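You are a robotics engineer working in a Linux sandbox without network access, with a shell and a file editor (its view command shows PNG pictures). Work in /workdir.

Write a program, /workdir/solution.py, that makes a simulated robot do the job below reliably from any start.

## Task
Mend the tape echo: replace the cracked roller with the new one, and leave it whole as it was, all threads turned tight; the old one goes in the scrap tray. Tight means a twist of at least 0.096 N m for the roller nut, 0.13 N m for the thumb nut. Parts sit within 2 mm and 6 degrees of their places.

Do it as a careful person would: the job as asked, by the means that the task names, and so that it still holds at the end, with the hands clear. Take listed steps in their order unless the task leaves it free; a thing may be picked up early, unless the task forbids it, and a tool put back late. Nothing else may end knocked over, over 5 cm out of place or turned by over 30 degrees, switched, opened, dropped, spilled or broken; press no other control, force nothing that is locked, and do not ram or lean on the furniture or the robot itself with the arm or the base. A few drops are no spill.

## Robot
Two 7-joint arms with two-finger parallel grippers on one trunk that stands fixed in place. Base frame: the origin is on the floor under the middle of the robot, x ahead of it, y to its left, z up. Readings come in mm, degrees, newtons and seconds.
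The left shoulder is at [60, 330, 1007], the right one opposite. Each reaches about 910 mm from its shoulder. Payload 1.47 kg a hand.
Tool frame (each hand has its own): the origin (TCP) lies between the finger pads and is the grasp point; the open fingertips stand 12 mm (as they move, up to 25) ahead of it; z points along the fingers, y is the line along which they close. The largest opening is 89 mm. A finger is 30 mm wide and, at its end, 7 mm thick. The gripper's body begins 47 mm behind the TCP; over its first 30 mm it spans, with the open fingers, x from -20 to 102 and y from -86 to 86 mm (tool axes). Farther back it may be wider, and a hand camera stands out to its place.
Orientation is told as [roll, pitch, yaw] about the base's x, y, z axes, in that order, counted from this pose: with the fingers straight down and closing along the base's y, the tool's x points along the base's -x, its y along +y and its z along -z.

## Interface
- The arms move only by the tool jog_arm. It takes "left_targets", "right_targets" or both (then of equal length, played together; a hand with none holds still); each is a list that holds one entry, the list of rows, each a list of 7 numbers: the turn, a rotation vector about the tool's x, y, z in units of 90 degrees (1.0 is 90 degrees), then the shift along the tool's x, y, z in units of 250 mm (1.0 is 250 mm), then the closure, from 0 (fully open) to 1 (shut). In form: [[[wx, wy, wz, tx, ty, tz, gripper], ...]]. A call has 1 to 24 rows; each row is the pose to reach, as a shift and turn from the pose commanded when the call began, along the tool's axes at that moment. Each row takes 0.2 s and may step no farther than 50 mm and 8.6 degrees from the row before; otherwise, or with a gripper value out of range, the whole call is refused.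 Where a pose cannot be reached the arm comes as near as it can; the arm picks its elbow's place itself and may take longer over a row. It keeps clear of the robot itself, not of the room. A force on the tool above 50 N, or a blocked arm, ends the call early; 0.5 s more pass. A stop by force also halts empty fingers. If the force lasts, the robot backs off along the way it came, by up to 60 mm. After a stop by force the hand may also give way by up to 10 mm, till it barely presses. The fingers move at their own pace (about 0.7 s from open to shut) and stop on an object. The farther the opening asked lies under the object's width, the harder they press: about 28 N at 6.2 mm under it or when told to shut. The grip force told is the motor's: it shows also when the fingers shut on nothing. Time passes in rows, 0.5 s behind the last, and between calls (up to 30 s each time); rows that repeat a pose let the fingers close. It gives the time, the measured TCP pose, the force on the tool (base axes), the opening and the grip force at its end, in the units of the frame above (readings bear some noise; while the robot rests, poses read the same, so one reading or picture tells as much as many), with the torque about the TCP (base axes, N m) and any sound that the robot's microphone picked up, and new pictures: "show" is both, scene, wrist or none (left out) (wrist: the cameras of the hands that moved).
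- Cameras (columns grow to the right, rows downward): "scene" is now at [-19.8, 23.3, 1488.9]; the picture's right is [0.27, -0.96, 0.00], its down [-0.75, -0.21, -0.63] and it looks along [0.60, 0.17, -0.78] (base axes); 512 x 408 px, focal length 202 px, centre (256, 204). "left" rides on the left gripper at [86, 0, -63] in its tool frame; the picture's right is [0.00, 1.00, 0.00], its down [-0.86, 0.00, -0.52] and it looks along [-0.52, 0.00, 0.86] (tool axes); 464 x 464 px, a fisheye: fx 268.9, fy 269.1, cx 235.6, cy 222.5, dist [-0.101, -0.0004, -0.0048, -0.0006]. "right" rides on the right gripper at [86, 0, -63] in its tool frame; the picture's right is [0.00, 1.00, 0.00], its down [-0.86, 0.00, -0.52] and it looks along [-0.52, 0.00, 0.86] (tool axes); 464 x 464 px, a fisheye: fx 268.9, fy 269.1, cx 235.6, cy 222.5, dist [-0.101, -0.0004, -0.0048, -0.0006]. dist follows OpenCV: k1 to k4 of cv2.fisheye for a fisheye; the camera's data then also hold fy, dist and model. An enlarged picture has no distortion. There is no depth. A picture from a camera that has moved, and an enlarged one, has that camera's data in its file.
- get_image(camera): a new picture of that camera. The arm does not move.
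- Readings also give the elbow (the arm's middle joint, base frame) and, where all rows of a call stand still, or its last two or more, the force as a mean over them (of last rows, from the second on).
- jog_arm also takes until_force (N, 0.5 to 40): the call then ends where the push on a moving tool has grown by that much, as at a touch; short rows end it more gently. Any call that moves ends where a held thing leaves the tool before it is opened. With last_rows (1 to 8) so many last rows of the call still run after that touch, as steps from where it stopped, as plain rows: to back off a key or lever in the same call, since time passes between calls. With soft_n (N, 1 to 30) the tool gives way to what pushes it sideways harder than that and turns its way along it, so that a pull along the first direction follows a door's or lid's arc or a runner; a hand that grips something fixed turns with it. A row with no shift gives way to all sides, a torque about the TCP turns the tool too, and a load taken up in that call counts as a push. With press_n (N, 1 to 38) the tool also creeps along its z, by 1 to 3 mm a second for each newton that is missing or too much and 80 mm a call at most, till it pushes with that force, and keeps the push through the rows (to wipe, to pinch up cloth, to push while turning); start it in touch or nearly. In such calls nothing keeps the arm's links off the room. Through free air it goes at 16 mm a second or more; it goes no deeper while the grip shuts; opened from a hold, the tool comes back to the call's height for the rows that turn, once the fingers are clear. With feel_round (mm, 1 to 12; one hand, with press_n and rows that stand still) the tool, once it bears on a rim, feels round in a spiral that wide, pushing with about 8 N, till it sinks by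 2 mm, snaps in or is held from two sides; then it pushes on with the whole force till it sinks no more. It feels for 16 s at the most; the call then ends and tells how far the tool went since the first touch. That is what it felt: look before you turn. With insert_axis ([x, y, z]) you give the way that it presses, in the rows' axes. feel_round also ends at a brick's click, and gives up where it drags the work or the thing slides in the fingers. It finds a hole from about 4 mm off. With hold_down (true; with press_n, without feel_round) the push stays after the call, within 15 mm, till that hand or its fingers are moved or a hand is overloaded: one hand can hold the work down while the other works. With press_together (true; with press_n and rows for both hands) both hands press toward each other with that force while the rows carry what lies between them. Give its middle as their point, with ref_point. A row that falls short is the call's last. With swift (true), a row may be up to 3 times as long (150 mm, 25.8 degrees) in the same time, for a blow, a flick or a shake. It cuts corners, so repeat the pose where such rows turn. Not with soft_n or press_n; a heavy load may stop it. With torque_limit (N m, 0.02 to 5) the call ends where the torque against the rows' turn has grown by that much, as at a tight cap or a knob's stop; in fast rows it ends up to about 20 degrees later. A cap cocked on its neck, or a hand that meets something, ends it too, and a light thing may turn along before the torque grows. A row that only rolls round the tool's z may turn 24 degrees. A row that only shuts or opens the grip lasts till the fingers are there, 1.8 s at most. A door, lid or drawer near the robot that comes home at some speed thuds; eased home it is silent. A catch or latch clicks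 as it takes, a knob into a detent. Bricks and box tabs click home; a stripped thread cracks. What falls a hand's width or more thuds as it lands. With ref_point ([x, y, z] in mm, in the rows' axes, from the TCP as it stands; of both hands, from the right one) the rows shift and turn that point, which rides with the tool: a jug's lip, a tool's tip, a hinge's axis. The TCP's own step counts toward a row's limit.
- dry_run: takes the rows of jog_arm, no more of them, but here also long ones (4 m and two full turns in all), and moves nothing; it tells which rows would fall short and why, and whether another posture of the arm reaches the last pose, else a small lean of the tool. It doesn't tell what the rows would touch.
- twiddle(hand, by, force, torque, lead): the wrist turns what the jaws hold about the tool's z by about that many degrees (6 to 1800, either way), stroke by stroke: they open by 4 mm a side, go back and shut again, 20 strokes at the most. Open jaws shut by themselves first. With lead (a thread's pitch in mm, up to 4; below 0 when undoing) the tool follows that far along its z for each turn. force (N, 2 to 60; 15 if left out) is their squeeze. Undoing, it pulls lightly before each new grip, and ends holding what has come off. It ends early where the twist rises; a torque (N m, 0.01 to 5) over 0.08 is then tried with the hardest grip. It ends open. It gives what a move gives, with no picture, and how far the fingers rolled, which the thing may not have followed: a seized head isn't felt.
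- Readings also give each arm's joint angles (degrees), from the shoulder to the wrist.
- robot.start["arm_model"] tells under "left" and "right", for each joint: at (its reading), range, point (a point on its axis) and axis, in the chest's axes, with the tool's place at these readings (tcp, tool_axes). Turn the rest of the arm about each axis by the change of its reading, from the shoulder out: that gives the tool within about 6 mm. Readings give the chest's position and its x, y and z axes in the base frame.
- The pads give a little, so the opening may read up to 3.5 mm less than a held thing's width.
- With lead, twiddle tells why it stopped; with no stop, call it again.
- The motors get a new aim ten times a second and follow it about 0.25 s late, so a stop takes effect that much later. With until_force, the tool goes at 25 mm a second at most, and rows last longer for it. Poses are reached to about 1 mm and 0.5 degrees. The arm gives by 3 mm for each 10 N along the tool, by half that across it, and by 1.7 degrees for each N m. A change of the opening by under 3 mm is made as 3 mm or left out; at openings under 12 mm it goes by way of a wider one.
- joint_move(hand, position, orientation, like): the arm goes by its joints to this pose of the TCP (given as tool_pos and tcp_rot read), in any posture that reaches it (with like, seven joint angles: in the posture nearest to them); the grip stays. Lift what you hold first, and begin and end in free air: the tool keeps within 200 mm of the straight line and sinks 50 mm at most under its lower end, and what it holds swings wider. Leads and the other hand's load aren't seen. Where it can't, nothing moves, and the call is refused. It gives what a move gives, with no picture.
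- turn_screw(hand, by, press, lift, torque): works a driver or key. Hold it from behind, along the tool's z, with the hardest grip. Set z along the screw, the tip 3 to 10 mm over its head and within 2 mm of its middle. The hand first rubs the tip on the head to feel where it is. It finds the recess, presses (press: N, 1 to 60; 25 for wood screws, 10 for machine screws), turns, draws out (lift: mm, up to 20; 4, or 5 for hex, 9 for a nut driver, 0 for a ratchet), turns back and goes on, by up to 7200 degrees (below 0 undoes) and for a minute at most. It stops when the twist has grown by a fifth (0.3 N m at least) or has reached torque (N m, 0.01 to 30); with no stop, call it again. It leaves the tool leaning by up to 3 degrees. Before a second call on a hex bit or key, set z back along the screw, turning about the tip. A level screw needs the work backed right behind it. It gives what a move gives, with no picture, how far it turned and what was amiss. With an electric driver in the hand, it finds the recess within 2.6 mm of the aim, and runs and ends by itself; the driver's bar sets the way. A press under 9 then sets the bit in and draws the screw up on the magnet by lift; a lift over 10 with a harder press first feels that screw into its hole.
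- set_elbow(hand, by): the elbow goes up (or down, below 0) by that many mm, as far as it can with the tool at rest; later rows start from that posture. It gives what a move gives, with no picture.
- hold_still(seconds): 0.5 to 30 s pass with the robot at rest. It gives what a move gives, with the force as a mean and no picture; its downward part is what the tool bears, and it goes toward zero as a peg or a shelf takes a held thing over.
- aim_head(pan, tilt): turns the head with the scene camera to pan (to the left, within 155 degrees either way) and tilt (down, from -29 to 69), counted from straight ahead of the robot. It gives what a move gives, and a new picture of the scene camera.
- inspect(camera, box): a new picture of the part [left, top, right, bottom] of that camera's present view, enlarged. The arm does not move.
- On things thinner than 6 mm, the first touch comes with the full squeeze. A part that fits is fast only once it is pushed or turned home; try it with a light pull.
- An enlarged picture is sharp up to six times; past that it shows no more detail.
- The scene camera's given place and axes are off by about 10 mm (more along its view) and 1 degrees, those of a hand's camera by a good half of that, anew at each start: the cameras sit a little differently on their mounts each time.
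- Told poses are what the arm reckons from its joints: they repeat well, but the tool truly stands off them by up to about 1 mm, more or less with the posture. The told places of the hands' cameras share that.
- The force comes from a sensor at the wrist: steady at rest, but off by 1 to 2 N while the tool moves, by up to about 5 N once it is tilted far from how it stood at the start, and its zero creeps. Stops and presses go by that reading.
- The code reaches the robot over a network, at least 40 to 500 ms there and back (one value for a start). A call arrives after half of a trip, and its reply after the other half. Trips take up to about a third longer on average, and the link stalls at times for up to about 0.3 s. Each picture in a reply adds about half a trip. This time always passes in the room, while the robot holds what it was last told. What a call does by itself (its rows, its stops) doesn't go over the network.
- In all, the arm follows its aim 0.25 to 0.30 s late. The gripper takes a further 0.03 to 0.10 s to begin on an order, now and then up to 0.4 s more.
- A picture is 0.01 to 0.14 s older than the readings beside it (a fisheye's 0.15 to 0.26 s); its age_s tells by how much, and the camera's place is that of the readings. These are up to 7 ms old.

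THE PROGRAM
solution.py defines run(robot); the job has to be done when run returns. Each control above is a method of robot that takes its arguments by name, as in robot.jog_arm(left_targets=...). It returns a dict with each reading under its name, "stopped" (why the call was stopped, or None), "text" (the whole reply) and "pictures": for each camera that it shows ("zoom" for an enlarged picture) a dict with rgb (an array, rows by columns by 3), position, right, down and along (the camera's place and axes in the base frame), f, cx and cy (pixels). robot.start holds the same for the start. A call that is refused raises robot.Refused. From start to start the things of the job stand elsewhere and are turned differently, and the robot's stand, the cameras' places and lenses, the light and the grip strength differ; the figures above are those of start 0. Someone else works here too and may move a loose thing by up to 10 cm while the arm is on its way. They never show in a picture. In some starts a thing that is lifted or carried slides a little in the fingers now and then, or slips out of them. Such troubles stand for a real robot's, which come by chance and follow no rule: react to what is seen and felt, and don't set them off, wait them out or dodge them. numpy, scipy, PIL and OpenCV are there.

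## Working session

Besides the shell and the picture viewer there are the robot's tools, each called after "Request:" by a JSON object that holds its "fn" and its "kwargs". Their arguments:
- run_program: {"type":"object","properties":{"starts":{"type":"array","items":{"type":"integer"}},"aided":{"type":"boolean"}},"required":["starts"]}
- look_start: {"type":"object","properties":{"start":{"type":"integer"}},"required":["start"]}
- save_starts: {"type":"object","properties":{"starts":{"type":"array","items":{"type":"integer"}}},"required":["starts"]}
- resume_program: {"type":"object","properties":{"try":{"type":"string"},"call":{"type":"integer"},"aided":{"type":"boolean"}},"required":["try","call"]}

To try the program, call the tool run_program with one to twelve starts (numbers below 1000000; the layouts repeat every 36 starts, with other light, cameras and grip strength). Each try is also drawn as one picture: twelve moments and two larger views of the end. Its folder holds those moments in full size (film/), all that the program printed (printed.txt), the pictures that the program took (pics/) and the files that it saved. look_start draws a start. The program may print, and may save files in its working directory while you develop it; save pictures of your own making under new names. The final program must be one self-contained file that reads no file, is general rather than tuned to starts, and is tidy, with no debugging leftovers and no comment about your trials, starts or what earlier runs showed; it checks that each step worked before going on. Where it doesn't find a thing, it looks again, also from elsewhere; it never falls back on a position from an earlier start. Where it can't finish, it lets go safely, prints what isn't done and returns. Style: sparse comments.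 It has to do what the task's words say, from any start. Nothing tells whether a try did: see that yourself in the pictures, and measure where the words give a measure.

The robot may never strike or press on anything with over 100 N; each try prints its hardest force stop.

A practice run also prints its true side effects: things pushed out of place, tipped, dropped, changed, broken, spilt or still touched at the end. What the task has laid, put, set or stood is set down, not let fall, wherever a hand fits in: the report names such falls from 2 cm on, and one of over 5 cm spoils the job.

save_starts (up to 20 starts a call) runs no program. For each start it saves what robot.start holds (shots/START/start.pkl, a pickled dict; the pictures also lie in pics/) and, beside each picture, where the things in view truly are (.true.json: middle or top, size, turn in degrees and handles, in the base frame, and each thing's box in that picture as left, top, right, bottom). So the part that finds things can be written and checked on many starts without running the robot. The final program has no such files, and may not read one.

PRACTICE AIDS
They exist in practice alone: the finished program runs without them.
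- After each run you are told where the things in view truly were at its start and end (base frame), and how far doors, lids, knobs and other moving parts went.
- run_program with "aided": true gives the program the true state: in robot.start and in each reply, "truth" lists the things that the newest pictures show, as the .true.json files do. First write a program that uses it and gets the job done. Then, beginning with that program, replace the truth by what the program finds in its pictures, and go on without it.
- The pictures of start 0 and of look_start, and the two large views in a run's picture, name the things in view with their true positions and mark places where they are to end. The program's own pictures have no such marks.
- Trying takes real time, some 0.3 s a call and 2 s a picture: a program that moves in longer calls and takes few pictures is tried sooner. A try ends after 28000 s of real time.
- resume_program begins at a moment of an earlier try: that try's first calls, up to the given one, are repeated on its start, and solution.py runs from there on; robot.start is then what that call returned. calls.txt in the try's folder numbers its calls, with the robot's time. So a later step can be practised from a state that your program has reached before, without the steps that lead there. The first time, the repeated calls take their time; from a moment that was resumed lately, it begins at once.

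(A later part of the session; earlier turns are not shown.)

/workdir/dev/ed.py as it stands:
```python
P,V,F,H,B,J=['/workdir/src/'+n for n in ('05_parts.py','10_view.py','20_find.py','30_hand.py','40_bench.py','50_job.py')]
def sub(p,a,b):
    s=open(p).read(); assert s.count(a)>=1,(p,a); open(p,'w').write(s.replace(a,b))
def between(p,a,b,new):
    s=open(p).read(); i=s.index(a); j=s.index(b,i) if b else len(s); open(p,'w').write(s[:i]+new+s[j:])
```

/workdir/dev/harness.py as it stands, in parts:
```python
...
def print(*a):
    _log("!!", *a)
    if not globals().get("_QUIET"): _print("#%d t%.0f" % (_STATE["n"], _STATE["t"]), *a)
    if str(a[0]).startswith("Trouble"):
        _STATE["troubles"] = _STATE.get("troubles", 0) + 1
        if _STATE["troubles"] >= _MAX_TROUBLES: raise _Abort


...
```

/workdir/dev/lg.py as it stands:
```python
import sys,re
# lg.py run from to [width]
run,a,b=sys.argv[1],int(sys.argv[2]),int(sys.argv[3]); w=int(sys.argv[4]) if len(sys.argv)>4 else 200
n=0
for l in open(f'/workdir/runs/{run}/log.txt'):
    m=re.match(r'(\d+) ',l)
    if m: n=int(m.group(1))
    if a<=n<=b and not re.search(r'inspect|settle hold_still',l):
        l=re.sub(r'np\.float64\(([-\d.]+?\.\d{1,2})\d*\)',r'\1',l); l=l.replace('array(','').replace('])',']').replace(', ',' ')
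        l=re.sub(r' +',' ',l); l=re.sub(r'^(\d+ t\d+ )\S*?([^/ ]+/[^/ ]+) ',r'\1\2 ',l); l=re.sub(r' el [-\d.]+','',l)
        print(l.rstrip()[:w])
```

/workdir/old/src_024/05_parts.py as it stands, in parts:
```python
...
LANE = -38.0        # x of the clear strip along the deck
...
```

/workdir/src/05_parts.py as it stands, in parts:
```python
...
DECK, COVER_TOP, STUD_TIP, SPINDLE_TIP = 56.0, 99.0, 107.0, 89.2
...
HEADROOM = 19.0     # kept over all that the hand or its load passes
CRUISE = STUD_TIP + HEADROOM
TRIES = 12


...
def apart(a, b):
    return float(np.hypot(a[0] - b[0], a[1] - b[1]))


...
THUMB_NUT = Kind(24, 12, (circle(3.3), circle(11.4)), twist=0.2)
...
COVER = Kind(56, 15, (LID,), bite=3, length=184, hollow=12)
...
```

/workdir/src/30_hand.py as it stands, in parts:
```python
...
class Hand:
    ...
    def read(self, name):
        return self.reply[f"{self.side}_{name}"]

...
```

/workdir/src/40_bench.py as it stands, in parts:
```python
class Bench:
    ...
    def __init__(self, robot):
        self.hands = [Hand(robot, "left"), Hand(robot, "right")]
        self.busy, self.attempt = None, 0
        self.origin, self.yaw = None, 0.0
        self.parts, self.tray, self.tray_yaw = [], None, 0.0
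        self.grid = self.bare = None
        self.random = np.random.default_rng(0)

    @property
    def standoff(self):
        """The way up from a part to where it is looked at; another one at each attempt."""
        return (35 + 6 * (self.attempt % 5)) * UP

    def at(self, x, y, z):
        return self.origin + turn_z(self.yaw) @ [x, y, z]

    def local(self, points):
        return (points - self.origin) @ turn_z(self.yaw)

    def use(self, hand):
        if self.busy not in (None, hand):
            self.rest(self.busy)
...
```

```bash
cd /workdir; cat src/10_view.py src/20_find.py src/25_askew.py; cat dev/build.sh; diff old/src_024/50_job.py src/50_job.py | head -120
```

```text
def camera_axes(picture):
    return np.array([picture["right"], picture["down"], picture["along"]], float)


class View:
    """A picture with its camera; mount is the correction (turn in degrees, shift in mm, camera axes)."""

    def __init__(self, picture, mount=None):
        self.picture = picture
        self.rgb = np.ascontiguousarray(picture["rgb"], np.float32)
        told = camera_axes(picture)
        mount = np.zeros(6) if mount is None else mount
        self.axes = Rotation.from_rotvec(mount[:3], degrees=True).as_matrix().T @ told
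        self.origin = np.array(picture["position"], float) + mount[3:] @ told
        self.focal = np.array([picture["f"], picture.get("fy", picture["f"])], float)
        self.centre = np.array([picture["cx"], picture["cy"]], float) - 0.5
        self.bend = picture["dist"] if picture.get("model") == "fisheye" else None

    def project(self, points):
        v = (np.asarray(points, float) - self.origin) @ self.axes.T
        side = np.maximum(np.hypot(v[..., 0], v[..., 1]), 1e-9)
        angle = np.arctan2(side, v[..., 2])
        if self.bend is None:
            spread = np.tan(np.minimum(angle, 1.5))
        else:
            spread = angle * (1 + sum(k * angle ** (2 * i + 2) for i, k in enumerate(self.bend)))
            spread = np.where(angle < 1.02, spread, 10.0)
        return self.centre + self.focal * v[..., :2] * (spread / side)[..., None]

    def inside(self, pixels, margin=1):
        rows, cols = self.rgb.shape[:2]
        return np.all((pixels >= margin) & (pixels <= np.array([cols, rows]) - 1 - margin), -1)

    def sample(self, points):
        """Colours at points of the room, and which of them the picture shows."""
        pixels = self.project(points)
        grid = pixels.reshape(-1, pixels.shape[-2], 2).astype(np.float32)
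        colours = cv2.remap(self.rgb, grid, None, cv2.INTER_LINEAR, borderMode=cv2.BORDER_REPLICATE)
        return colours.reshape(pixels.shape[:-1] + (3,)), self.inside(pixels)

    def grain(self, point):
        """Millimetres per pixel at a point."""
        return np.linalg.norm(np.asarray(point) - self.origin) / self.focal[0]


def level_grid(centre, half, step):
    n = int(np.ceil(half / step))
    x, y = np.meshgrid(*[np.arange(-n, n + 1) * step] * 2, indexing="ij")
    return np.asarray(centre, float) + np.stack([x, y, 0 * x], -1)


def edge_field(colours, shown):
    """Edge strength, levelled off to 0..1, times the doubled angle of the edge's normal."""
    soft = cv2.GaussianBlur(np.sqrt(colours + 4), (0, 0), 1.1)
    gx, gy = np.gradient(soft, axis=(0, 1))
    field = ((gx + 1j * gy) ** 2).sum(-1)
    size = np.abs(field)
    floor = max(6 * np.median(size[shown]), 0.004) if shown.any() else 1.0
    return field / (size + floor) * cv2.erode(shown.astype(np.uint8), np.ones((5, 5), np.uint8))


def match_edges(field, offsets, normals):
    """Summed agreement of the field with a shape's edges (offsets in cells), for each cell as the shape's origin."""
    n = int(np.ceil(np.abs(offsets).max())) + 1
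    kernel = np.zeros((2 * n + 1, 2 * n + 1), complex)
    cells = np.rint(offsets).astype(int) + n
    np.add.at(kernel, (cells[:, 0], cells[:, 1]), (normals[:, 0] + 1j * normals[:, 1]) ** 2)
    return sum(cv2.filter2D(np.float32(f(field)), -1, np.float32(f(kernel)), borderType=cv2.BORDER_CONSTANT)
               for f in (np.real, np.imag))


def match_shape(view, layers, centre, half, step, yaws, count=1):
    """The best scores, places and yaws of a shape, given as (height, edges) layers over the level of centre."""
    size = max(np.linalg.norm(edges[0], axis=1).max() for _, edges in layers)
    total = sum(len(edges[0]) for _, edges in layers)
    grid = level_grid(centre, half + size + 3 * step, step)
    scores = np.zeros((len(yaws), *grid.shape[:2]))
    for height, edges in layers:
        field, ray = edge_field(*view.sample(grid + height * UP)), centre + height * UP - view.origin
        for score, yaw in zip(scores, yaws):
            points, normals = edges @ turn_z(yaw).T
            score += match_edges(field, (points - points[:, 2:] * ray / ray[2]) / step, normals) / total
    score = np.where(np.abs(grid - centre).max(-1) <= half, scores.max(0), -2)
    peaks = score == maximum_filter(score, 2 * int(4 / step) + 3)
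    order = np.argsort(-score[peaks])[:count]
    return list(zip(score[peaks][order], grid[peaks][order], np.asarray(yaws, float)[scores.argmax(0)[peaks][order]]))


def edge_offsets(view, points, normals, band):
    """How far along its normal each point is from the picture's nearest strong edge, and how clear that is."""
    step = max(0.04, 0.5 * view.grain(points.mean(0)))
    n = int(np.ceil(band / step)) + 3
    offsets = np.arange(-n, n + 1) * step
    colours, shown = view.sample(points[:, None] + normals[:, None] * offsets[:, None])
    slope = np.linalg.norm(gaussian_filter1d(colours, 1.5, axis=1, order=1, mode="nearest"), axis=-1)
    slope[~shown.all(1)] = 0
    k = 3 + (slope * np.exp(-0.5 * (offsets / band) ** 2))[:, 3:-3].argmax(1)
    a, b, c = (slope[np.arange(len(points)), k + i] for i in (-1, 0, 1))
    fine = np.clip(0.5 * (a - c) / np.minimum(a - 2 * b + c, -1e-6), -1, 1)
    return offsets[k] + step * fine, np.minimum(b / (0.5 * np.median(b) + 0.3), 1), step


def fit_edges(view, edges, place, yaw, slack, axes=np.eye(3)):
    """Move a flat shape onto the picture's edges. Gives its shift (mm), turn (degrees) and swell (mm) as seven
    numbers, held back by their slack along the given axes, and the share of its edges that agree."""
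    frame = block_diag(axes, axes, 1)
    change, hold = np.zeros(7), frame @ np.diag(0.04 / np.square(slack)) @ frame.T
    for band in (1.0, 0.7, 0.5, 0.5):
        turn = Rotation.from_rotvec(change[3:6], degrees=True).as_matrix() @ turn_z(yaw)
        normals = edges[1] @ turn.T
        arms = edges[0] @ turn.T + change[6] * normals
        rays = place + change[:3] + arms - view.origin
        offsets, clear, step = edge_offsets(view, view.origin + rays, normals, band)
        ways = normals - turn[:, 2] * ((normals * rays).sum(1) / (rays @ turn[:, 2]))[:, None]
        design = np.column_stack([ways, np.radians(np.cross(arms, ways)), np.ones(len(ways))])
        update = np.zeros(7)
        for spread in (band, 0.3, 0.2, 0.12, 0.12):
            weight = clear / (1 + ((offsets - design @ update) / max(spread, step)) ** 2) ** 2
            update = np.linalg.solve(design.T @ (design * weight[:, None]) + hold,
                                     design.T @ (weight * offsets) - hold @ change)
        change += update
    return change, weight.mean()


def match_echo(view, centre, half, rises, yaws, step):
    """Score, place and yaw of the closed tape echo."""
    top = np.hstack([rectangle(-28, 28, -92, 92, 6), circle(11.5, 12, STUD_Y), circle(11.5, 12, -STUD_Y)])
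    layers = [(DECK, rectangle(-55, 145, -141, 141, 6)), (COVER_TOP + 4, top)]
    return max((match_shape(view, layers, centre + rise * UP, half, step, yaws)[0] for rise in rises),
               key=lambda found: found[0])


def refine_echo(view, centre, yaw):
    return match_echo(view, centre, 25, np.arange(-20, 21, 4), yaw + np.arange(-4, 4.1, 1), 2.5)


def match_part(view, kind, place, yaw, half, count, swing=5):
    """The likeliest places and yaws of a part on the level of place, with their scores."""
    step = max(0.35, 0.8 * view.grain(place), (kind.length + half) / 250 if kind.length else 0)
    yaws = yaw + np.arange(-swing, swing + 0.1, 0.6 * step) if kind.length else [yaw]
    return match_shape(view, [(kind.height, np.hstack(kind.edges))], place, half, step, yaws, count)


def best_match(view, kind, places, yaw, half):
    return max((match_part(view, kind, place, yaw, half, 1, 0)[0] for place in places), key=lambda match: match[0])


def has_colour(view, kind, top):
    red, _, blue = np.median(view.sample(top + circle(0.37 * kind.width, 24)[0])[0], 0)
    return kind.warmth[0] < (red - blue) / (red + blue + 6) < kind.warmth[1]


def sight(view, kind, place, yaw, half, least=0.5):
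    """The place and yaw of a part on the level of place and no farther from it than half, or None."""
    slack = (3, 3, 1, 0.3, 0.01, 2, 0.5) if kind.length else (3, 3, 0.01, 0.01, 0.01, 0.01, 0.5)
    for score, found, turned in match_part(view, kind, place, yaw, half, 3):
        top = found + kind.height * UP
        change, share = fit_edges(view, kind.edges[0], top, turned, slack, turn_z(turned))
        if (score > 0.85 or (score > least and share > 0.3 and abs(change[6]) < 0.8)) and has_colour(view, kind, top):
            return level(found + change[:3], place[2]), turned + change[5]
    return None


def find_rise(view, kind, seat, yaw, highest):
    """How high a part that is threaded on its stud or spindle sits over its seat, or None."""
    score, found, _ = best_match(view, kind, seat + np.outer(np.arange(-1, highest, 1.0), UP), yaw, 1.1)
    top = level(seat, found[2] + kind.height)
    slack = (0.5, 0.5, 3, 1, 1, 1, 0.01) if kind.length else (0.15, 0.15, 3, 0.01, 0.01, 0.01, 0.5)
    change, share = fit_edges(view, kind.edges[0], top, yaw, slack)
    if score > 0.3 and share > 0.3 and np.hypot(*change[:2]) < 2 and has_colour(view, kind, top):
        return found[2] - seat[2] + change[2] + kind.span / 2 * abs(np.radians(change[3:5] @ turn_z(yaw)[:2, 0]))
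    return None


def find_lie(view, kind, place, yaw, axes):
    """The shift (mm) and turn (degrees) of a gripped part's top from where it should be, as six numbers, or None.
    Of a small part only the slide along the fingers can be told."""
    play, slack = (6, (3, 0.3, 3, 0.3, 5, 0.3, 0.01)) if kind.length else (0, (0.05, 0.05, 3, 0.01, 0.01, 0.01, 0.5))
    score, found, _ = best_match(view, kind, place + np.outer(np.arange(-10, 10.1, 0.5), axes[:, 2]), yaw, play)
    change, share = fit_edges(view, np.hstack(kind.edges), found + kind.height * UP, yaw, slack, axes)
    return change[:6] + np.r_[found - place, 0, 0, 0] if score > 0.2 and share > 0.3 else None


def find_mark(view, top, half):
    """Where a thumb nut's top seems to be, though the camera may be nearer or farther than it is told to be."""
    tall = THUMB_NUT.height * UP
    places = view.origin + np.outer(np.arange(0.76, 1.3, 0.03), top - view.origin) - tall
    seen = sight(view, THUMB_NUT, best_match(view, THUMB_NUT, places, 0, half)[1], 0, 2)
    return seen and seen[0] + tall


def find_tray(view, centre, half):
    """The middle of the red tray's floor and its yaw, or None."""
    step = 3
    grid = level_grid(centre + 0.7 * TRAY_RIM * UP, half, step)
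    colours, shown = view.sample(grid)
    red, green, blue = np.moveaxis(colours, -1, 0)
    mask = shown & (red - green > 2.5 * np.abs(green - blue) + 0.2 * red + 8)
    mask = cv2.morphologyEx(mask.astype(np.uint8), cv2.MORPH_OPEN, np.ones((3, 3), np.uint8))
    for contour in cv2.findContours(mask, cv2.RETR_EXTERNAL, cv2.CHAIN_APPROX_SIMPLE)[0]:
        (col, row), sides, angle = cv2.minAreaRect(contour)
        if 1.55 * TRAY_X < min(sides) * step and 1.65 * TRAY_Y < max(sides) * step < 2.5 * TRAY_Y:
            return level(grid[round(row), round(col)], centre[2] + TRAY_FLOOR), 90 * (sides[0] < sides[1]) - angle
    return None


def table_colour(view, grid, sample):
    """Which cells show the same colour as most of the sample cells."""
    colours, shown = view.sample(grid)
    hue = np.log(cv2.blur(colours, (3, 3)) + 6)
    hue -= hue.mean(-1, keepdims=True)
    usual = np.median(hue[shown & sample], 0)
    return shown & (np.linalg.norm(hue - usual, axis=-1) < 0.08 + 0.3 * np.linalg.norm(usual))


def fit_mount(sightings, top):
    """A hand camera's mount and the place of a mark at known height, from its pixel in several pictures."""
    def misfit(x):
        views = [View(picture, x[:6]) for picture, _ in sightings]
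        errors = [(view.project(level(x[6:], top[2])) - pixel) * view.grain(top)
                  for view, (_, pixel) in zip(views, sightings)]
        return np.concatenate(errors + [0.13 * x[:3], 0.016 * x[3:6]])

    fit = least_squares(misfit, np.r_[np.zeros(6), top[:2]], loss="soft_l1", f_scale=0.2)
    return fit.x[:6], level(fit.x[6:], top[2]), float(np.median(np.abs(fit.fun[:-6])))


def pose_axes(poses):
    """A pose is the middle of a part, its tilt as a level rotation vector, and its yaw."""
    return (Rotation.from_rotvec(poses[..., 3:] * [1, 1, 0], degrees=True)
            * Rotation.from_rotvec(poses[..., 3:] * UP, degrees=True)).as_matrix()


def solid_edges(kind):
    """Points and tangents of the edges that show of a part, from its middle; a round one has its y toward the eye."""
    radius, half = kind.width / 2 - 0.3, kind.height / 2
    if kind.length:
        points, normals = kind.edges[0][:, ::3]
        return np.array([points + half * UP, np.cross(UP, normals)])
    face = np.hstack([circle(radius, 24, z=half), circle(kind.eye, 12, z=half)])
    points, normals = np.hstack([face, circle(radius, 24, z=-half)[:, 1:12]])
    sides = [((x, 0, z), UP) for x in (-radius, radius) for z in np.linspace(-half, half, 6)[1:-1]]
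    return np.hstack([[points, np.cross(UP, normals)], np.swapaxes(sides, 0, 1)])


class Tracing:
    """The edges of a picture, drawn on a level grid."""

    def __init__(self, view, centre, half, step):
        grid = level_grid(centre, half, step)
        self.field = edge_field(*view.sample(grid))
        self.origin, self.corner, self.step = view.origin, grid[0, 0] - view.origin, step

    def scores(self, kind, poses):
        """How well a part's edges agree with the picture in each pose; one straight line counts for little."""
        rays, axes = poses[:, :3] - self.origin, pose_axes(poses).swapaxes(1, 2)
        if not kind.length:
            z = -axes[:, 2] * np.sign((axes[:, 2] * rays).sum(1, keepdims=True))
            x = np.cross(z, rays)
            x /= np.linalg.norm(x, axis=1, keepdims=True) + 1e-9
            axes = np.stack([x, np.cross(z, x), z], 1)
        points, tangents = solid_edges(kind)[:, None] @ axes
        points += rays[:, None]
        points /= points[..., 2:]
        tangents = (tangents - tangents[..., 2:] * points) @ [1, 1j, 0] + 1e-6
        cells = np.rint((points * self.corner[2] - self.corner) / self.step).clip(0, len(self.field) - 1).astype(int)
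        weights = np.abs(tangents)
        ways = -(tangents / weights) ** 2
        main = np.average(ways, 1, weights)
        agreement = self.field[cells[..., 0], cells[..., 1]] * (ways - 0.7 * main[:, None]).conj()
        return np.average(agreement.real, 1, weights) / (1 - 0.7 * np.minimum(np.abs(main), 0.6) ** 2)


def fit_poses(views, kind, swarms, spread, random):
    """Breed each swarm of poses toward what the pictures show; gives the best score and pose of each, best first."""
    middles = np.vstack(swarms)[:, :3]
    centre, half = middles.mean(0), 0.6 * np.ptp(middles, axis=0).max() + 0.7 * kind.length + 40
    swarms, best = list(swarms), {}
    for step in (4, 2.5, 1.5, 0.8) if kind.length else (1.0, 0.6):
        tracings = [Tracing(view, centre, half, step) for view in views]
        for index in [*range(len(swarms))] * 7:
            poses = swarms[index]
            scores = np.sort([tracing.scores(kind, poses) for tracing in tracings], 0)[len(views) // 4:].mean(0)
            poses = poses[np.argsort(-scores)[:40]]
            best[index] = scores.max(), poses[0]
            changes = random.normal(size=(15, *poses.shape)) * random.random((15, len(poses), 1))
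            swarms[index] = np.vstack([poses, *(poses + changes * spread * step)])
    return sorted(best.values(), key=lambda fit: -fit[0])
#!/bin/bash
# build.sh dev|final [extra files]
cd /workdir; m=$1; shift
if [ "$m" = final ]; then cat src/*.py > solution.py; else cat src/*.py "$@" dev/harness.py > solution.py; fi
python3 -m py_compile solution.py && wc -l solution.py
101,102c101,102
<             corners[1:1] = [self.at(LANE, np.clip(self.local(end)[1], -190, 190), 0) for end in corners
<                             if part.kind not in (THUMB_NUT, COVER) or apart(end, part.seat) > 10]
---
>             corners[1:1] = [self.at(part.kind.lane, np.clip(self.local(end)[1], -190, 190), 0) for end in corners
>                             if part.kind is not THUMB_NUT or apart(end, part.seat) > 10]
121,122c121,123
<         self.carry(hand, self.at(LANE, 0, DECK), self.grip.turn_for(self.yaw) if part.kind.length else hand.turn)
<         hand.go(self.at(LANE, 0, DECK - 10), step=2.5, until_force=4)
---
>         place = self.at(part.kind.lane, 0, DECK)
>         self.carry(hand, place, self.grip.turn_for(self.yaw) if part.kind.length else hand.turn)
>         hand.go(place - 10 * UP, step=2.5, until_force=4)
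153a155,171
>     def drag_clear(self, hand, part, top):
>         """Draw a part that is hemmed in toward more room, under the shut fingertips."""
>         floor = self.support(top)
>         ways = [way for way in 25 * circle(1, 16)[1] if self.support(top + 1.4 * way) == floor] or [np.zeros(3)]
>         way = max(ways, key=lambda way: self.gaps(np.linspace(top, top + way, 4), part, floor + 1).sum())
>         touches = [(turn, np.array([*offset, fingertip(0)])) for offset in ((0, 0), (11, 0), (-11, 0), (0, 8), (0, -8))
>                    for turn in hand.turns(top, self.yaw, 15)]
>         rooms = [self.gaps(top + (gripper_points(0, False) - point) @ hand.attitude(turn, np.zeros(3)).T, part).min()
>                  for turn, point in touches]
>         turn, hand.point = touches[np.minimum(rooms, 4).argmax()]
>         part.lost = True
>         hand.fingers(0)
>         self.over(hand, top, turn)
>         if not hand.lower(top + 12 * UP) and hand.go(top - 5 * UP, step=1.6, until_force=2.5):
>             hand.go(hand.place + way, step=3, press_n=4)
>         hand.go(hand.place + self.standoff, step=10)
> 
172a191
>             self.drag_clear(hand, part, middle + kind.width / 2 * UP)
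223a243
>             self.drag_clear(hand, part, part.place + part.kind.height * UP)
```

```bash
cd /workdir; python3 - <<'EOF'
exec(open('/workdir/dev/ed.py').read())
print(P,V,F,H,B,J)
sub(J,'''self.at(part.kind.lane, np.clip(self.local(end)[1], -190, 190), 0) for end in corners
                            if part.kind is not THUMB_NUT or apart(end, part.seat) > 10]''','''self.at(LANE, np.clip(self.local(end)[1], -190, 190), 0) for end in corners
                            if part.kind not in (THUMB_NUT, COVER) or apart(end, part.seat) > 10]''')
sub(J,'place = self.at(part.kind.lane, 0, DECK)','place = self.at(LANE, 0, DECK)')
sub(P,'''    @property
    def lane(self):
        """The x at which it passes along the deck in front of the works."""
        return min(-38, -21 - self.width / 2)

''','')
EOF
grep -n "LANE" old/src_024/*.py; cat dev/harness.py; cat /tmp/x.py; python3 dev/lg.py 026_start89 185 215 170
```

```text
/workdir/src/05_parts.py /workdir/src/10_view.py /workdir/src/20_find.py /workdir/src/30_hand.py /workdir/src/40_bench.py /workdir/src/50_job.py
old/src_024/05_parts.py:13:LANE = -38.0        # x of the clear strip along the deck
old/src_024/50_job.py:101:            corners[1:1] = [self.at(LANE, np.clip(self.local(end)[1], -190, 190), 0) for end in corners
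old/src_024/50_job.py:121:        self.carry(hand, self.at(LANE, 0, DECK), self.grip.turn_for(self.yaw) if part.kind.length else hand.turn)
old/src_024/50_job.py:122:        hand.go(self.at(LANE, 0, DECK - 10), step=2.5, until_force=4)


# ---------------- development harness (not part of the final program) ----------------
import pickle as _pickle, sys as _sys, time as _time, traceback as _tb, json as _json
np.set_printoptions(precision=2, suppress=True, linewidth=220)
_LOG = None
_STATE = {"n": 0, "truth": [], "t": 0}


def _log(*a):
    _LOG.write(" ".join(str(x) for x in a) + "\n"); _LOG.flush()


def _stack():
    f, names = _sys._getframe(2), []
    while f:
        n = f.f_code.co_name
        if n not in ("jog", "lower", "follow", "_jog_slip", "persist", "run", "_run", "<module>", "<genexpr>", "<listcomp>", "wrapped", "call") and f.f_code.co_filename == _stack.__code__.co_filename:
            names.append(n)
        f = f.f_back
    return "/".join(names[::-1][-4:])


class _Proxy:
    def __init__(self, robot):
        self._r, self.start, self.Refused, self.replies = robot, robot.start, robot.Refused, []
        self._keep(robot.start)

    def _keep(self, r):
        d = dict(r); d["pictures"] = {k: {a: b for a, b in v.items() if a != "rgb"} for k, v in r.get("pictures", {}).items()}
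        self.replies.append(d)

    def __getattr__(self, name):
        def call(**k):
            r = getattr(self._r, name)(**k)
            _STATE["n"] += 1; n = _STATE["n"]; self._keep(r)
            if r.get("pictures") and "truth" in r: _STATE["truth"] = r["truth"]
            _STATE["t"] = r.get("time_s", _STATE["t"])
            h = k.get("hand") or ("left" if "left_targets" in k else "right" if "right_targets" in k else None)
            if h:
                o = {a: b for a, b in k.items() if not a.endswith("targets") and a != "hand"}
                _log(n, "t%.0f" % r["time_s"], _stack(), h[0], o or "", "p", r[h + "_tool_pos"], r[h + "_tcp_rot"], "F", r[h + "_force"], "Mz", r[h + "_moment"][2], "op", r[h + "_opening"], r[h + "_finger_force"], "j7", r[h + "_joint angles"][6], "el", r[h + "_elbow"][1])
                for l in r["text"].split("\n"):
                    if l and not l.startswith(("left_", "right_", "chest", "head pan", "time_s", "stops so far", "left joints allow", "right joints allow")):
                        _log("      >", l[:230].replace("the force on the tool changed by as much as was asked; the commanded pose now lies on the row's line, as far along as the tool got", "touch"))
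            else:
                _log(n, _stack(), name, k.get("camera", ""))
            return r
        return call


_NAMES = {THUMB_NUT: "thumb nut", ROLLER_NUT: "roller nut", COLLAR: "spacer collar", OLD_ROLLER: "cracked roller", NEW_ROLLER: "new roller", COVER: "head cover"}
_SIGHTS = []


def _true(kind, place):
    ts = [t for t in _STATE["truth"] if t["name"] == _NAMES[kind]]
    t = min(ts, key=lambda t: apart(t["centre"], place)) if ts else None
    return t and (t["centre"], t.get("tilt"), t.get("yaw"))


_LAST = {}
_fit_edges, _match_part = fit_edges, match_part


def fit_edges(*a):
    _LAST["fit"] = r = _fit_edges(*a); return r


_fit_poses = fit_poses


def fit_poses(*a):
    r = _fit_poses(*a); _LAST["poses"] = [round(float(s), 2) for s, _ in r[:4]]; return r


def match_part(*a, **k):
    _LAST["match"] = r = _match_part(*a, **k); return r


def _watch(name):
    f = globals()[name]

    def wrapped(view, kind, place, yaw, *a):
        _LAST.clear()
        r = f(view, kind, place, yaw, *a)
        out = (r[0] - place, round(r[1], 2)) if isinstance(r, tuple) else r if r is None else np.round(r, 2)
        fit = _LAST.get("fit")
        _log("     ", name, _NAMES[kind], np.array(place), "->", out, "scores", [round(float(m[0]), 2) for m in _LAST.get("match", [])],
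             fit and "swell %.2f share %.2f" % (fit[0][6], fit[1]), "| true", _true(kind, place))
        _SIGHTS.append(dict(n=_STATE["n"], f=name, name=_NAMES[kind], place=np.array(place), yaw=yaw, a=a, axes=view.axes, origin=view.origin, found=r, truth=_true(kind, place), stack=_stack()))
        return r
    globals()[name] = wrapped


for _n in ("sight", "find_rise", "find_lie"): _watch(_n)


def _trace(cls, name):
    f = getattr(cls, name)

    def wrapped(self, *a, **k):
        r = f(self, *a, **k)
        extra = ""
        if name == "calibrate": extra = (a[0].mount, self.origin)
        if name == "find_echo": extra = (self.origin, self.yaw)
        if name == "verify": extra = ("guess", a[2], "true", _true(a[1].kind, a[2]), _LAST.get("poses"))
        if name == "askew_guesses": extra = ("true", _true(a[1].kind, a[2]), _LAST.get("poses"))
        if name == "note_grip": extra = (a[0].point,)
        if name == "check": extra = (self.hand.point, self.lean(self.hand.turn))
        if name == "map_table": extra = (self.origin, self.yaw, self.tray, self.tray_yaw, a[0].place, a[0].lost)
        _log("   ==", name, [x.name for x in a if isinstance(x, Part)], r if not isinstance(r, Hand) else "", extra)
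        return r
    setattr(cls, name, wrapped)


for _n in ("calibrate", "find_echo", "map_table", "search", "free_spot", "askew_guesses", "verify"): _trace(Bench, _n)
for _n in ("note_grip", "take_off", "put_on", "discard"): _trace(Job, _n)
_trace(Grip, "check")
_run, _print, _steps, _prepare = run, print, Job.steps, Job.prepare
_RESUME = globals().get("_RESUME")
_MAX_TROUBLES = globals().get("_MAX_TROUBLES", 6)


def _snapshot(job, index):
    def plain(o, skip): return {k: v for k, v in vars(o).items() if k not in skip}
    state = dict(index=index, job=plain(job, ("hands", "busy", "parts", "grip", "grid", "search", "locate")), busy=job.hands.index(job.busy), grid=job.grid[124, 124],
                 hands=[plain(h, ("robot", "reply", "load")) for h in job.hands], parts=[dict(plain(p, ("kind",)), kind=_NAMES[p.kind]) for p in job.parts])
    for h in state["hands"]: h["lens"] = dict(h["lens"], rgb=np.zeros((464, 464, 3), np.uint8))
    import zlib
    open("state_%02d_call%d.pkz" % (index, _STATE["n"] + _STATE.get("base", 0)), "wb").write(zlib.compress(_pickle.dumps(state)))


def _steps_dev(job):
    def staged(i, step):
        def f(part):
            if _STATE.get("stage") != i: _snapshot(job, i); _STATE["stage"] = i
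            return step(part)
        return f
    return [(n, staged(i, s), p) for i, (n, s, p) in enumerate(_steps(job))][_STATE.get("first", 0):globals().get("_LAST_STEP")]


def _restore(job):
    import zlib, base64
    state = _pickle.loads(zlib.decompress(base64.b64decode(_RESUME[1])))
    vars(job).update(state["job"]); job.grid = level_grid(state["grid"], 620, 5)
    for h, d in zip(job.hands, state["hands"]): vars(h).update(d)
    kinds = {v: k for k, v in _NAMES.items()}
    job.parts = [Part(**dict(d, kind=kinds[d["kind"]])) for d in state["parts"]]
    job.busy = job.hands[state["busy"]]; _STATE["first"] = state["index"]; _STATE["base"] = _RESUME[0]


Job.steps = _steps_dev
if _RESUME:
    Job.prepare = _restore

    def _bare_init(self, robot, side):
        self.robot, self.side, self.reply, self.load = robot, side, robot.start, None
    Hand.__init__ = _bare_init


class _Abort(Exception):
    pass


def print(*a):
    _log("!!", *a)
    if not globals().get("_QUIET"): _print("#%d t%.0f" % (_STATE["n"], _STATE["t"]), *a)
    if str(a[0]).startswith("Trouble"):
        _STATE["troubles"] = _STATE.get("troubles", 0) + 1
        if _STATE["troubles"] >= _MAX_TROUBLES: raise _Abort


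def run(robot):
    global _LOG
    _LOG = open("log.txt", "w")
    proxy = _Proxy(robot); t0 = _time.time()
    try:
        if _RESUME: proxy.start = proxy.hold_still(seconds=0.5)
        _run(proxy)
    except _Abort:
        _print("aborted")
    except Exception:
        _log(_tb.format_exc()); _print(_tb.format_exc()[-400:])
    finally:
        _pickle.dump(dict(replies=proxy.replies, sights=_SIGHTS), open("replies.pkl", "wb"))
        _print("calls", _STATE["n"], "sim", _STATE["t"], "real %.0f" % (_time.time() - t0))
_MAX_TROUBLES = 25
186 look_at/look/survey/snap get_image right
 sight head cover [640.43 -70.23 824.34] -> ([0.12 0.04 0. ] 0.03) scores [0.74 -2.0 -2.0] swell -0.06 share 0.58 | true ([640.0 -70.0 832.0] 0 -90.0)
 find_lie head cover [640.55 -70.2 824.34] -> [-0.03 -0.04 0.56 0.02 -0.27 0.01] scores [0.48] swell -0.01 share 0.58 | true ([640.0 -70.0 832.0] 0 -90.0)
 == note_grip ['head cover'] None ([-0.7 -0.05 24.36],)
187 t624 lift_off/go r {'until_force': 15} p [640.4 -70.3 875.8] [0.0 0.0 -90.1] F [0.1 -0.2 -1.8] Mz -0.01 op 55.9 27.9 j7 -57.4
 == free_spot ['head cover'] ([ 580.4 -465.32 740.34] 90.07)
188 t627 set_down/carry r p [591.4 -233.7 839.9] [0.0 0.0 -90.1] F [0.2 0.3 -1.6] Mz 0.0 op 55.9 27.9 j7 -72.4
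189 t630 set_down/carry r p [580.3 -464.4 800.0] [0.0 -0.1 -90.1] F [0.1 0.2 -1.9] Mz 0.0 op 55.9 27.0 j7 -98.2
190 set_down/check/look_again/snap get_image right
 find_lie head cover [640.55 -70.2 824.34] -> [-0.05 -0.08 0.65 0. -0.39 0.02] scores [0.49] swell -0.01 share 0.62 | true ([580.0 -465.0 783.0] 0 -90.0)
 == check [] None ([-0.7 -0.05 24.36] [0. 0. 0.])
191 t632 set_down/go r {'until_force': 12} p [580.5 -464.1 794.7] [-0.1 -0.2 -90.1] F [0.1 0.0 -1.8] Mz 0.0 op 55.9 28.1 j7 -98.0
192 t633 set_down/go r {'until_force': 5} p [580.7 -464.4 771.3] [0.0 -0.2 -90.1] F [-0.1 0.2 -1.6] Mz 0.0 op 55.9 27.8 j7 -97.3
193 t635 set_down/go r {'until_force': 3} p [580.6 -464.5 764.7] [0.0 -0.2 -90.1] F [-0.6 0.5 0.5] Mz 0.08 op 55.9 27.8 j7 -97.2
 > stopped in row 7 (right hand): touch
194 t636 release/fingers r p [580.6 -464.5 764.7] [0.0 -0.2 -90.1] F [-0.1 0.4 -0.5] Mz 0.0 op 65.5 0.0 j7 -97.2
195 t637 release/go r p [580.7 -464.4 799.8] [0.0 -0.2 -90.1] F [0.1 0.1 -0.7] Mz 0.0 op 65.5 0.0 j7 -98.1
197 look_at/look/survey/snap get_image right
 sight head cover [ 580.55 -465.28 740.34] -> ([0.06 0.03 0. ] -0.02) scores [0.87 0.64 -2.0] swell -0.02 share 0.63 | true ([581.0 -465.0 747.0] 0 -90.0)
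 == take_off ['head cover'] None
198 t640 rise/go r p [579.9 -464.3 893.3] [0.0 -0.2 -90.1] F [-0.4 0.6 -0.4] Mz 0.0 op 65.5 0.1 j7 -100.4
199 t641 approach/fingers r p [580.1 -464.5 893.5] [0.0 -0.2 -90.1] F [-0.1 0.3 -0.7] Mz 0.0 op 32.5 0.0 j7 -100.4
200 t644 over/go r p [560.0 -294.9 893.0] [-0.1 0.0 -39.8] F [0.0 0.0 -0.2] Mz 0.0 op 32.5 0.1 j7 -131.2
 sight thumb nut [ 560.37 -295.2 740.34] -> ([ 0.21 -0.2 0. ] 0.31) scores [0.96 0.2 0.16] swell 0.04 share 0.99 | true ([560.0 -294.0 746.0] 0 -131.0)
203 t649 hover/go r {'until_force': 12} p [560.2 -295.4 803.1] [0.0 0.1 -39.9] F [0.1 0.0 -0.6] Mz 0.0 op 32.5 0.0 j7 -126.7
 sight thumb nut [ 560.57 -295.4 740.34] -> None scores [0.11 0.06 0.06] swell -0.06 share 0.31 | true ([520.0 -253.0 746.0] 0 -140.0)
206 t651 rise/go r p [560.8 -295.0 893.3] [0.0 0.0 -39.9] F [0.0 0.4 -0.7] Mz 0.0 op 32.5 0.0 j7 -131.2
207 t653 peer/fingers r p [561.1 -294.9 893.5] [0.0 0.0 -39.9] F [0.1 0.4 -0.6] Mz -0.01 op 88.9 0.0 j7 -131.2
208 t654 over/go r p [587.0 -310.9 967.2] [-0.1 0.2 -30.1] F [0.1 -0.3 -0.9] Mz 0.0 op 88.9 0.0 j7 -143.4
 sight thumb nut [ 520.7 -254.88 740.34] -> ([-0.14 0.15 0. ] 0.06) scores [0.98 0.27 -2.0] swell -0.03 share 0.99 | true ([520.0 -253.0 746.0] 0 -140.0)
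212 t657 approach/fingers r p [587.0 -310.7 967.4] [-0.1 0.2 -30.2] F [0.2 -0.3 -0.9] Mz 0.0 op 32.8 0.2 j7 -143.3
213 t658 over/go r p [520.6 -254.5 894.0] [-0.1 -0.1 -20.1] F [0.1 0.3 -0.4] Mz 0.0 op 32.8 0.0 j7 -147.8
 sight thumb nut [ 520.57 -254.73 740.34] -> ([-0.03 0.28 0. ] 0.06) scores [0.95 -2.0 -2.0] swell 0.03 share 0.98 | true ([520.0 -253.0 746.0] 0 -140.0)
 == search ['right thumb nut'] None
 == take_off ['right thumb nut'] None
```

```bash
cd /workdir; python3 - <<'EOF'
exec(open('/workdir/dev/ed.py').read())
sub(P,'''CRUISE = STUD_TIP + HEADROOM
''','''CRUISE = STUD_TIP + HEADROOM
LANE = -38.0        # x of the clear strip along the deck
''')
EOF
cp -r src old/src_027; dev/build.sh dev /tmp/x.py; grep -n "lane" src/*.py; ls runs | tail -30 | tr '\n' ' '
```

```text
1615 solution.py
024_start76 024_start77 024_start78 024_start79 024_start80 024_start81 025_start108 025_start109 025_start82 025_start83 025_start84 025_start85 025_start86 025_start87 025_start88 025_start89 025_start90 025_start91 026_start108 026_start109 026_start82 026_start83 026_start84 026_start85 026_start86 026_start87 026_start88 026_start89 026_start90 026_start91 
```

Request:
{"fn": "run_program", "kwargs": {"starts": [110,111,112,113,114,115,116,117,118,119,120,121], "aided": true}}

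```text
start 110: the program ran to its end; ended at 1696 s after 468 calls; force stops 0; side effects: none; picture: runs/027_start110/film.png
truly, at the start (base frame, mm): new roller middle [614.0, -218.0, 747.0], turned -166.0 degrees; head cover middle [640.0, -20.0, 831.0], turned -90.0 degrees; thumb nut middle [640.0, 55.0, 845.0], turned -90.0 degrees; thumb nut middle [640.0, -95.0, 845.0], turned -90.0 degrees; echo scrap top [655.0, 260.0, 744.0], turned -90.0 degrees; scrap tray middle [655.0, 260.0, 752.0], turned -90.0 degrees; tape echo middle [679.0, -20.0, 793.0], turned -90.0 degrees
truly, at the end (base frame, mm): head cover middle [640.0, -20.0, 831.0], turned -90.0 degrees; thumb nut middle [640.0, 55.0, 845.0], turned -106.0 degrees; thumb nut middle [640.0, -95.0, 845.0], turned -129.0 degrees; cracked roller middle [659.0, 261.0, 751.0], turned 120.0 degrees; echo scrap top [655.0, 260.0, 744.0], turned -90.0 degrees; scrap tray middle [655.0, 260.0, 752.0], turned -90.0 degrees; tape echo middle [680.0, -20.0, 793.0], turned -90.0 degrees
#468 t1696 The roller is replaced and the echo is closed.
calls 468 sim 1696.2 real 2648

start 111: the program ran to its end; ended at 1759 s after 500 calls; force stops 0; side effects: none; picture: runs/027_start111/film.png
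truly, at the start (base frame, mm): new roller middle [640.0, -259.0, 747.0], turned -54.0 degrees; head cover middle [640.0, -70.0, 831.0], turned -90.0 degrees; thumb nut middle [640.0, 5.0, 845.0], turned -90.0 degrees; thumb nut middle [640.0, -145.0, 845.0], turned -90.0 degrees; echo scrap top [655.0, 210.0, 744.0], turned -90.0 degrees; tape echo middle [679.0, -70.0, 793.0], turned -90.0 degrees; scrap tray middle [655.0, 210.0, 752.0], turned -90.0 degrees
truly, at the end (base frame, mm): head cover middle [641.0, -70.0, 831.0], turned -90.0 degrees; thumb nut middle [640.0, 5.0, 845.0], turned -10.0 degrees; thumb nut middle [640.0, -145.0, 845.0], turned -129.0 degrees; cracked roller middle [656.0, 212.0, 751.0], turned 120.0 degrees; echo scrap top [655.0, 210.0, 744.0], turned -90.0 degrees; scrap tray middle [655.0, 210.0, 752.0], turned -90.0 degrees; tape echo middle [680.0, -70.0, 793.0], turned -90.0 degrees
#73 t130 Trouble: the fingers may have touched down beside a thumb nut.
#500 t1758 The roller is replaced and the echo is closed.
calls 500 sim 1758.4 real 2796

start 112: the program ran to its end; ended at 1877 s after 490 calls; force stops 0; side effects: none; picture: runs/027_start112/film.png
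truly, at the start (base frame, mm): new roller middle [648.0, -199.0, 747.0], turned -9.0 degrees; head cover middle [640.0, 30.0, 831.0], turned -90.0 degrees; thumb nut middle [640.0, 105.0, 845.0], turned -90.0 degrees; thumb nut middle [640.0, -45.0, 845.0], turned -90.0 degrees; echo scrap top [655.0, 310.0, 744.0], turned -90.0 degrees; scrap tray middle [655.0, 310.0, 752.0], turned -90.0 degrees; tape echo middle [679.0, 30.0, 793.0], turned -90.0 degrees
truly, at the end (base frame, mm): head cover middle [640.0, 29.0, 831.0], turned -90.0 degrees; thumb nut middle [640.0, 105.0, 845.0], turned -108.0 degrees; thumb nut middle [640.0, -45.0, 845.0], turned -150.0 degrees; cracked roller middle [659.0, 311.0, 751.0], turned 120.0 degrees; echo scrap top [655.0, 310.0, 744.0], turned -90.0 degrees; scrap tray middle [655.0, 310.0, 752.0], turned -90.0 degrees; tape echo middle [680.0, 30.0, 793.0], turned -90.0 degrees
#470 t1831 Trouble: the left thumb nut is not on its seat.
#490 t1877 The roller is replaced and the echo is closed.
calls 490 sim 1877.0 real 2882

start 113: the program ran to its end; ended at 1636 s after 503 calls; force stops 0; side effects: none; picture: runs/027_start113/film.png
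truly, at the start (base frame, mm): new roller middle [628.0, -304.0, 747.0], turned -104.0 degrees; head cover middle [640.0, -20.0, 831.0], turned -90.0 degrees; thumb nut middle [640.0, 55.0, 845.0], turned -90.0 degrees; thumb nut middle [640.0, -95.0, 845.0], turned -90.0 degrees; echo scrap top [655.0, 260.0, 744.0], turned -90.0 degrees; tape echo middle [679.0, -20.0, 793.0], turned -90.0 degrees
truly, at the end (base frame, mm): head cover middle [640.0, -20.0, 831.0], turned -90.0 degrees; thumb nut middle [640.0, 55.0, 845.0], turned 6.0 degrees; thumb nut middle [640.0, -95.0, 845.0], turned -135.0 degrees; cracked roller middle [659.0, 262.0, 751.0], turned 121.0 degrees; echo scrap top [655.0, 260.0, 744.0], turned -90.0 degrees; scrap tray middle [655.0, 260.0, 752.0], turned -90.0 degrees; tape echo middle [679.0, -20.0, 793.0], turned -90.0 degrees
#239 t870 Trouble: the cracked roller is no longer where it was.
#316 t981 Trouble: the spacer collar has slipped out of the fingers.
#503 t1636 The roller is replaced and the echo is closed.
calls 503 sim 1635.8 real 2543

start 114: the program ran to its end; ended at 1629 s after 483 calls; force stops 0; side effects: none; picture: runs/027_start114/film.png
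truly, at the start (base frame, mm): new roller middle [800.0, -291.0, 747.0], turned -176.0 degrees; head cover middle [640.0, -20.0, 831.0], turned -90.0 degrees; thumb nut middle [640.0, 55.0, 845.0], turned -90.0 degrees; thumb nut middle [640.0, -95.0, 845.0], turned -90.0 degrees; echo scrap top [655.0, 260.0, 744.0], turned -90.0 degrees
truly, at the end (base frame, mm): head cover middle [641.0, -19.0, 831.0], turned -90.0 degrees; thumb nut middle [640.0, 55.0, 845.0], turned -166.0 degrees; thumb nut middle [640.0, -95.0, 845.0], turned -130.0 degrees; cracked roller middle [655.0, 262.0, 751.0], turned 120.0 degrees; echo scrap top [655.0, 260.0, 744.0], turned -90.0 degrees; scrap tray middle [655.0, 260.0, 752.0], turned -90.0 degrees; tape echo middle [680.0, -20.0, 793.0], turned -90.0 degrees
#483 t1629 The roller is replaced and the echo is closed.
calls 483 sim 1629.4 real 2564

start 115: the program ran to its end; ended at 1702 s after 498 calls; force stops 0; side effects: none; picture: runs/027_start115/film.png
truly, at the start (base frame, mm): new roller middle [530.0, -260.0, 747.0], turned 117.0 degrees; head cover middle [640.0, -70.0, 831.0], turned -90.0 degrees; thumb nut middle [640.0, -145.0, 845.0], turned -90.0 degrees; cracked roller middle [640.0, -95.0, 807.0], turned -90.0 degrees; echo scrap top [655.0, 210.0, 744.0], turned -90.0 degrees; scrap tray middle [655.0, 210.0, 752.0], turned -90.0 degrees; tape echo middle [679.0, -70.0, 793.0], turned -90.0 degrees
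truly, at the end (base frame, mm): head cover middle [640.0, -70.0, 831.0], turned -90.0 degrees; thumb nut middle [640.0, 5.0, 845.0], turned 16.0 degrees; thumb nut middle [640.0, -145.0, 845.0], turned -131.0 degrees; cracked roller middle [656.0, 212.0, 751.0], turned 120.0 degrees; echo scrap top [655.0, 210.0, 744.0], turned -90.0 degrees; scrap tray middle [655.0, 210.0, 752.0], turned -90.0 degrees; tape echo middle [680.0, -70.0, 793.0], turned -90.0 degrees
#38 t69 Trouble: the fingers may have touched down beside a thumb nut.
#498 t1702 The roller is replaced and the echo is closed.
calls 498 sim 1702.0 real 2678

start 116: the program ran to its end; ended at 1654 s after 448 calls; force stops 0; side effects: none; picture: runs/027_start116/film.png
truly, at the start (base frame, mm): new roller middle [571.0, -97.0, 747.0], turned -32.0 degrees; head cover middle [690.0, 80.0, 831.0], turned -90.0 degrees; thumb nut middle [690.0, 155.0, 845.0], turned -90.0 degrees; thumb nut middle [690.0, 5.0, 845.0], turned -90.0 degrees; echo scrap top [705.0, 360.0, 744.0], turned -90.0 degrees; tape echo middle [729.0, 80.0, 793.0], turned -90.0 degrees
truly, at the end (base frame, mm): new roller middle [690.0, 55.0, 807.0], turned 108.0 degrees; head cover middle [690.0, 80.0, 831.0], turned -90.0 degrees; thumb nut middle [690.0, 155.0, 845.0], turned -14.0 degrees; thumb nut middle [690.0, 5.0, 845.0], turned 12.0 degrees; cracked roller middle [706.0, 362.0, 751.0], turned 120.0 degrees; echo scrap top [705.0, 360.0, 744.0], turned -90.0 degrees; scrap tray middle [705.0, 360.0, 752.0], turned -90.0 degrees; tape echo middle [730.0, 80.0, 793.0], turned -90.0 degrees
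#448 t1654 The roller is replaced and the echo is closed.
calls 448 sim 1653.9 real 2626

start 117: the program ran to its end; ended at 1563 s after 461 calls; force stops 0; side effects: none; picture: runs/027_start117/film.png
truly, at the start (base frame, mm): new roller middle [683.0, -323.0, 747.0], turned -63.0 degrees; head cover middle [640.0, -20.0, 831.0], turned -90.0 degrees; thumb nut middle [640.0, 55.0, 845.0], turned -90.0 degrees; thumb nut middle [640.0, -95.0, 845.0], turned -90.0 degrees; echo scrap top [655.0, 260.0, 744.0], turned -90.0 degrees; scrap tray middle [655.0, 260.0, 752.0], turned -90.0 degrees; tape echo middle [679.0, -20.0, 793.0], turned -90.0 degrees
truly, at the end (base frame, mm): head cover middle [641.0, -20.0, 831.0], turned -90.0 degrees; thumb nut middle [640.0, 55.0, 845.0], turned -66.0 degrees; thumb nut middle [640.0, -95.0, 845.0], turned -148.0 degrees; cracked roller middle [659.0, 262.0, 751.0], turned 120.0 degrees; echo scrap top [655.0, 260.0, 744.0], turned -90.0 degrees; scrap tray middle [655.0, 260.0, 752.0], turned -90.0 degrees; tape echo middle [680.0, -20.0, 793.0], turned -90.0 degrees
#461 t1563 The roller is replaced and the echo is closed.
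calls 461 sim 1562.7 real 2475

start 118: the program ran to its end; ended at 2319 s after 1056 calls; force stops 0; side effects: none; picture: runs/027_start118/film.png
truly, at the start (base frame, mm): new roller middle [650.0, -259.0, 747.0], turned -112.0 degrees; head cover middle [690.0, -70.0, 831.0], turned -90.0 degrees; thumb nut middle [690.0, 5.0, 845.0], turned -90.0 degrees; thumb nut middle [690.0, -145.0, 845.0], turned -90.0 degrees; echo scrap top [705.0, 210.0, 744.0], turned -90.0 degrees
truly, at the end (base frame, mm): new roller middle [690.0, -95.0, 807.0], turned -27.0 degrees; head cover middle [691.0, -70.0, 831.0], turned -90.0 degrees; thumb nut middle [595.0, 135.0, 746.0], turned 78.0 degrees; thumb nut middle [732.0, -315.0, 746.0], turned 46.0 degrees; cracked roller middle [706.0, 212.0, 751.0], turned 120.0 degrees; echo scrap top [705.0, 210.0, 744.0], turned -90.0 degrees; scrap tray middle [705.0, 210.0, 752.0], turned -90.0 degrees; tape echo middle [730.0, -70.0, 793.0], turned -90.0 degrees
#41 t73 Trouble: the fingers may have touched down beside a thumb nut.
#354 t1067 Trouble: the spacer collar is not on its seat.
#407 t1137 Trouble: the spacer collar is not on its seat.
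#526 t1438 Trouble: the head cover is not on its seat.
#578 t1513 Trouble: the head cover is not on its seat.
#629 t1589 Trouble: the head cover is not on its seat.
#684 t1703 Trouble: the head cover is not on its seat.
#703 t1730 Trouble: the head cover has slipped out of the fingers.
#739 t1788 Trouble: the head cover is not on its seat.
#789 t1858 Trouble: the head cover is not on its seat.
#842 t1952 Trouble: the head cover is not on its seat.
#899 t2072 Trouble: the head cover is not on its seat.
#950 t2147 Trouble: the head cover is not on its seat.
#1003 t2239 Trouble: the head cover is not on its seat.
#1055 t2316 Trouble: the head cover is not on its seat.
#1055 t2316 Stopped: the head cover is not on its seat. Not done: fitting the head cover, fitting the right thumb nut, fitting the left thumb nut.
calls 1056 sim 2318.9 real 3613

start 119: the program ran to its end; ended at 1683 s after 463 calls; force stops 0; side effects: none; picture: runs/027_start119/film.png
truly, at the start (base frame, mm): new roller middle [529.0, -166.0, 747.0], turned 8.0 degrees; head cover middle [640.0, 80.0, 831.0], turned -90.0 degrees; thumb nut middle [640.0, 155.0, 845.0], turned -90.0 degrees; thumb nut middle [640.0, 5.0, 845.0], turned -90.0 degrees; echo scrap top [655.0, 360.0, 744.0], turned -90.0 degrees
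truly, at the end (base frame, mm): new roller middle [640.0, 55.0, 807.0], turned 148.0 degrees; head cover middle [641.0, 80.0, 831.0], turned -90.0 degrees; thumb nut middle [640.0, 155.0, 845.0], turned 3.0 degrees; thumb nut middle [640.0, 5.0, 845.0], turned 15.0 degrees; cracked roller middle [656.0, 361.0, 751.0], turned 120.0 degrees; echo scrap top [655.0, 360.0, 744.0], turned -90.0 degrees; scrap tray middle [655.0, 360.0, 752.0], turned -90.0 degrees; tape echo middle [680.0, 80.0, 793.0], turned -90.0 degrees
#366 t1272 Trouble: the right thumb nut is no longer where it was.
#463 t1683 The roller is replaced and the echo is closed.
calls 463 sim 1683.2 real 2717

start 120: the program ran to its end; ended at 1689 s after 468 calls; force stops 0; side effects: none; picture: runs/027_start120/film.png
truly, at the start (base frame, mm): new roller middle [641.0, -292.0, 747.0], turned 70.0 degrees; head cover middle [640.0, -70.0, 831.0], turned -90.0 degrees; thumb nut middle [640.0, 5.0, 845.0], turned -90.0 degrees; thumb nut middle [640.0, -145.0, 845.0], turned -90.0 degrees; echo scrap top [655.0, 210.0, 744.0], turned -90.0 degrees; scrap tray middle [655.0, 210.0, 752.0], turned -90.0 degrees
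truly, at the end (base frame, mm): head cover middle [641.0, -70.0, 831.0], turned -90.0 degrees; thumb nut middle [640.0, 5.0, 845.0], turned 135.0 degrees; thumb nut middle [640.0, -145.0, 845.0], turned -132.0 degrees; cracked roller middle [659.0, 211.0, 751.0], turned 110.0 degrees; echo scrap top [655.0, 210.0, 744.0], turned -90.0 degrees; scrap tray middle [655.0, 210.0, 752.0], turned -90.0 degrees; tape echo middle [680.0, -70.0, 793.0], turned -90.0 degrees
#108 t377 Trouble: the left thumb nut has slipped out of the fingers.
#468 t1689 The roller is replaced and the echo is closed.
calls 468 sim 1688.7 real 2701

start 121: the program ran to its end; ended at 1687 s after 473 calls; force stops 0; side effects: none; picture: runs/027_start121/film.png
truly, at the start (base frame, mm): new roller middle [641.0, -235.0, 747.0], turned 68.0 degrees; head cover middle [690.0, 30.0, 831.0], turned -90.0 degrees; thumb nut middle [690.0, 105.0, 845.0], turned -90.0 degrees; thumb nut middle [690.0, -45.0, 845.0], turned -90.0 degrees; echo scrap top [705.0, 310.0, 744.0], turned -90.0 degrees
truly, at the end (base frame, mm): new roller middle [690.0, 5.0, 807.0], turned -92.0 degrees; head cover middle [691.0, 30.0, 831.0], turned -90.0 degrees; thumb nut middle [690.0, 105.0, 845.0], turned 11.0 degrees; thumb nut middle [690.0, -45.0, 845.0], turned -134.0 degrees; cracked roller middle [705.0, 312.0, 751.0], turned 120.0 degrees; echo scrap top [705.0, 310.0, 744.0], turned -90.0 degrees; scrap tray middle [705.0, 310.0, 752.0], turned -90.0 degrees; tape echo middle [730.0, 30.0, 793.0], turned -90.0 degrees
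#473 t1687 The roller is replaced and the echo is closed.
calls 473 sim 1686.9 real 2646
```

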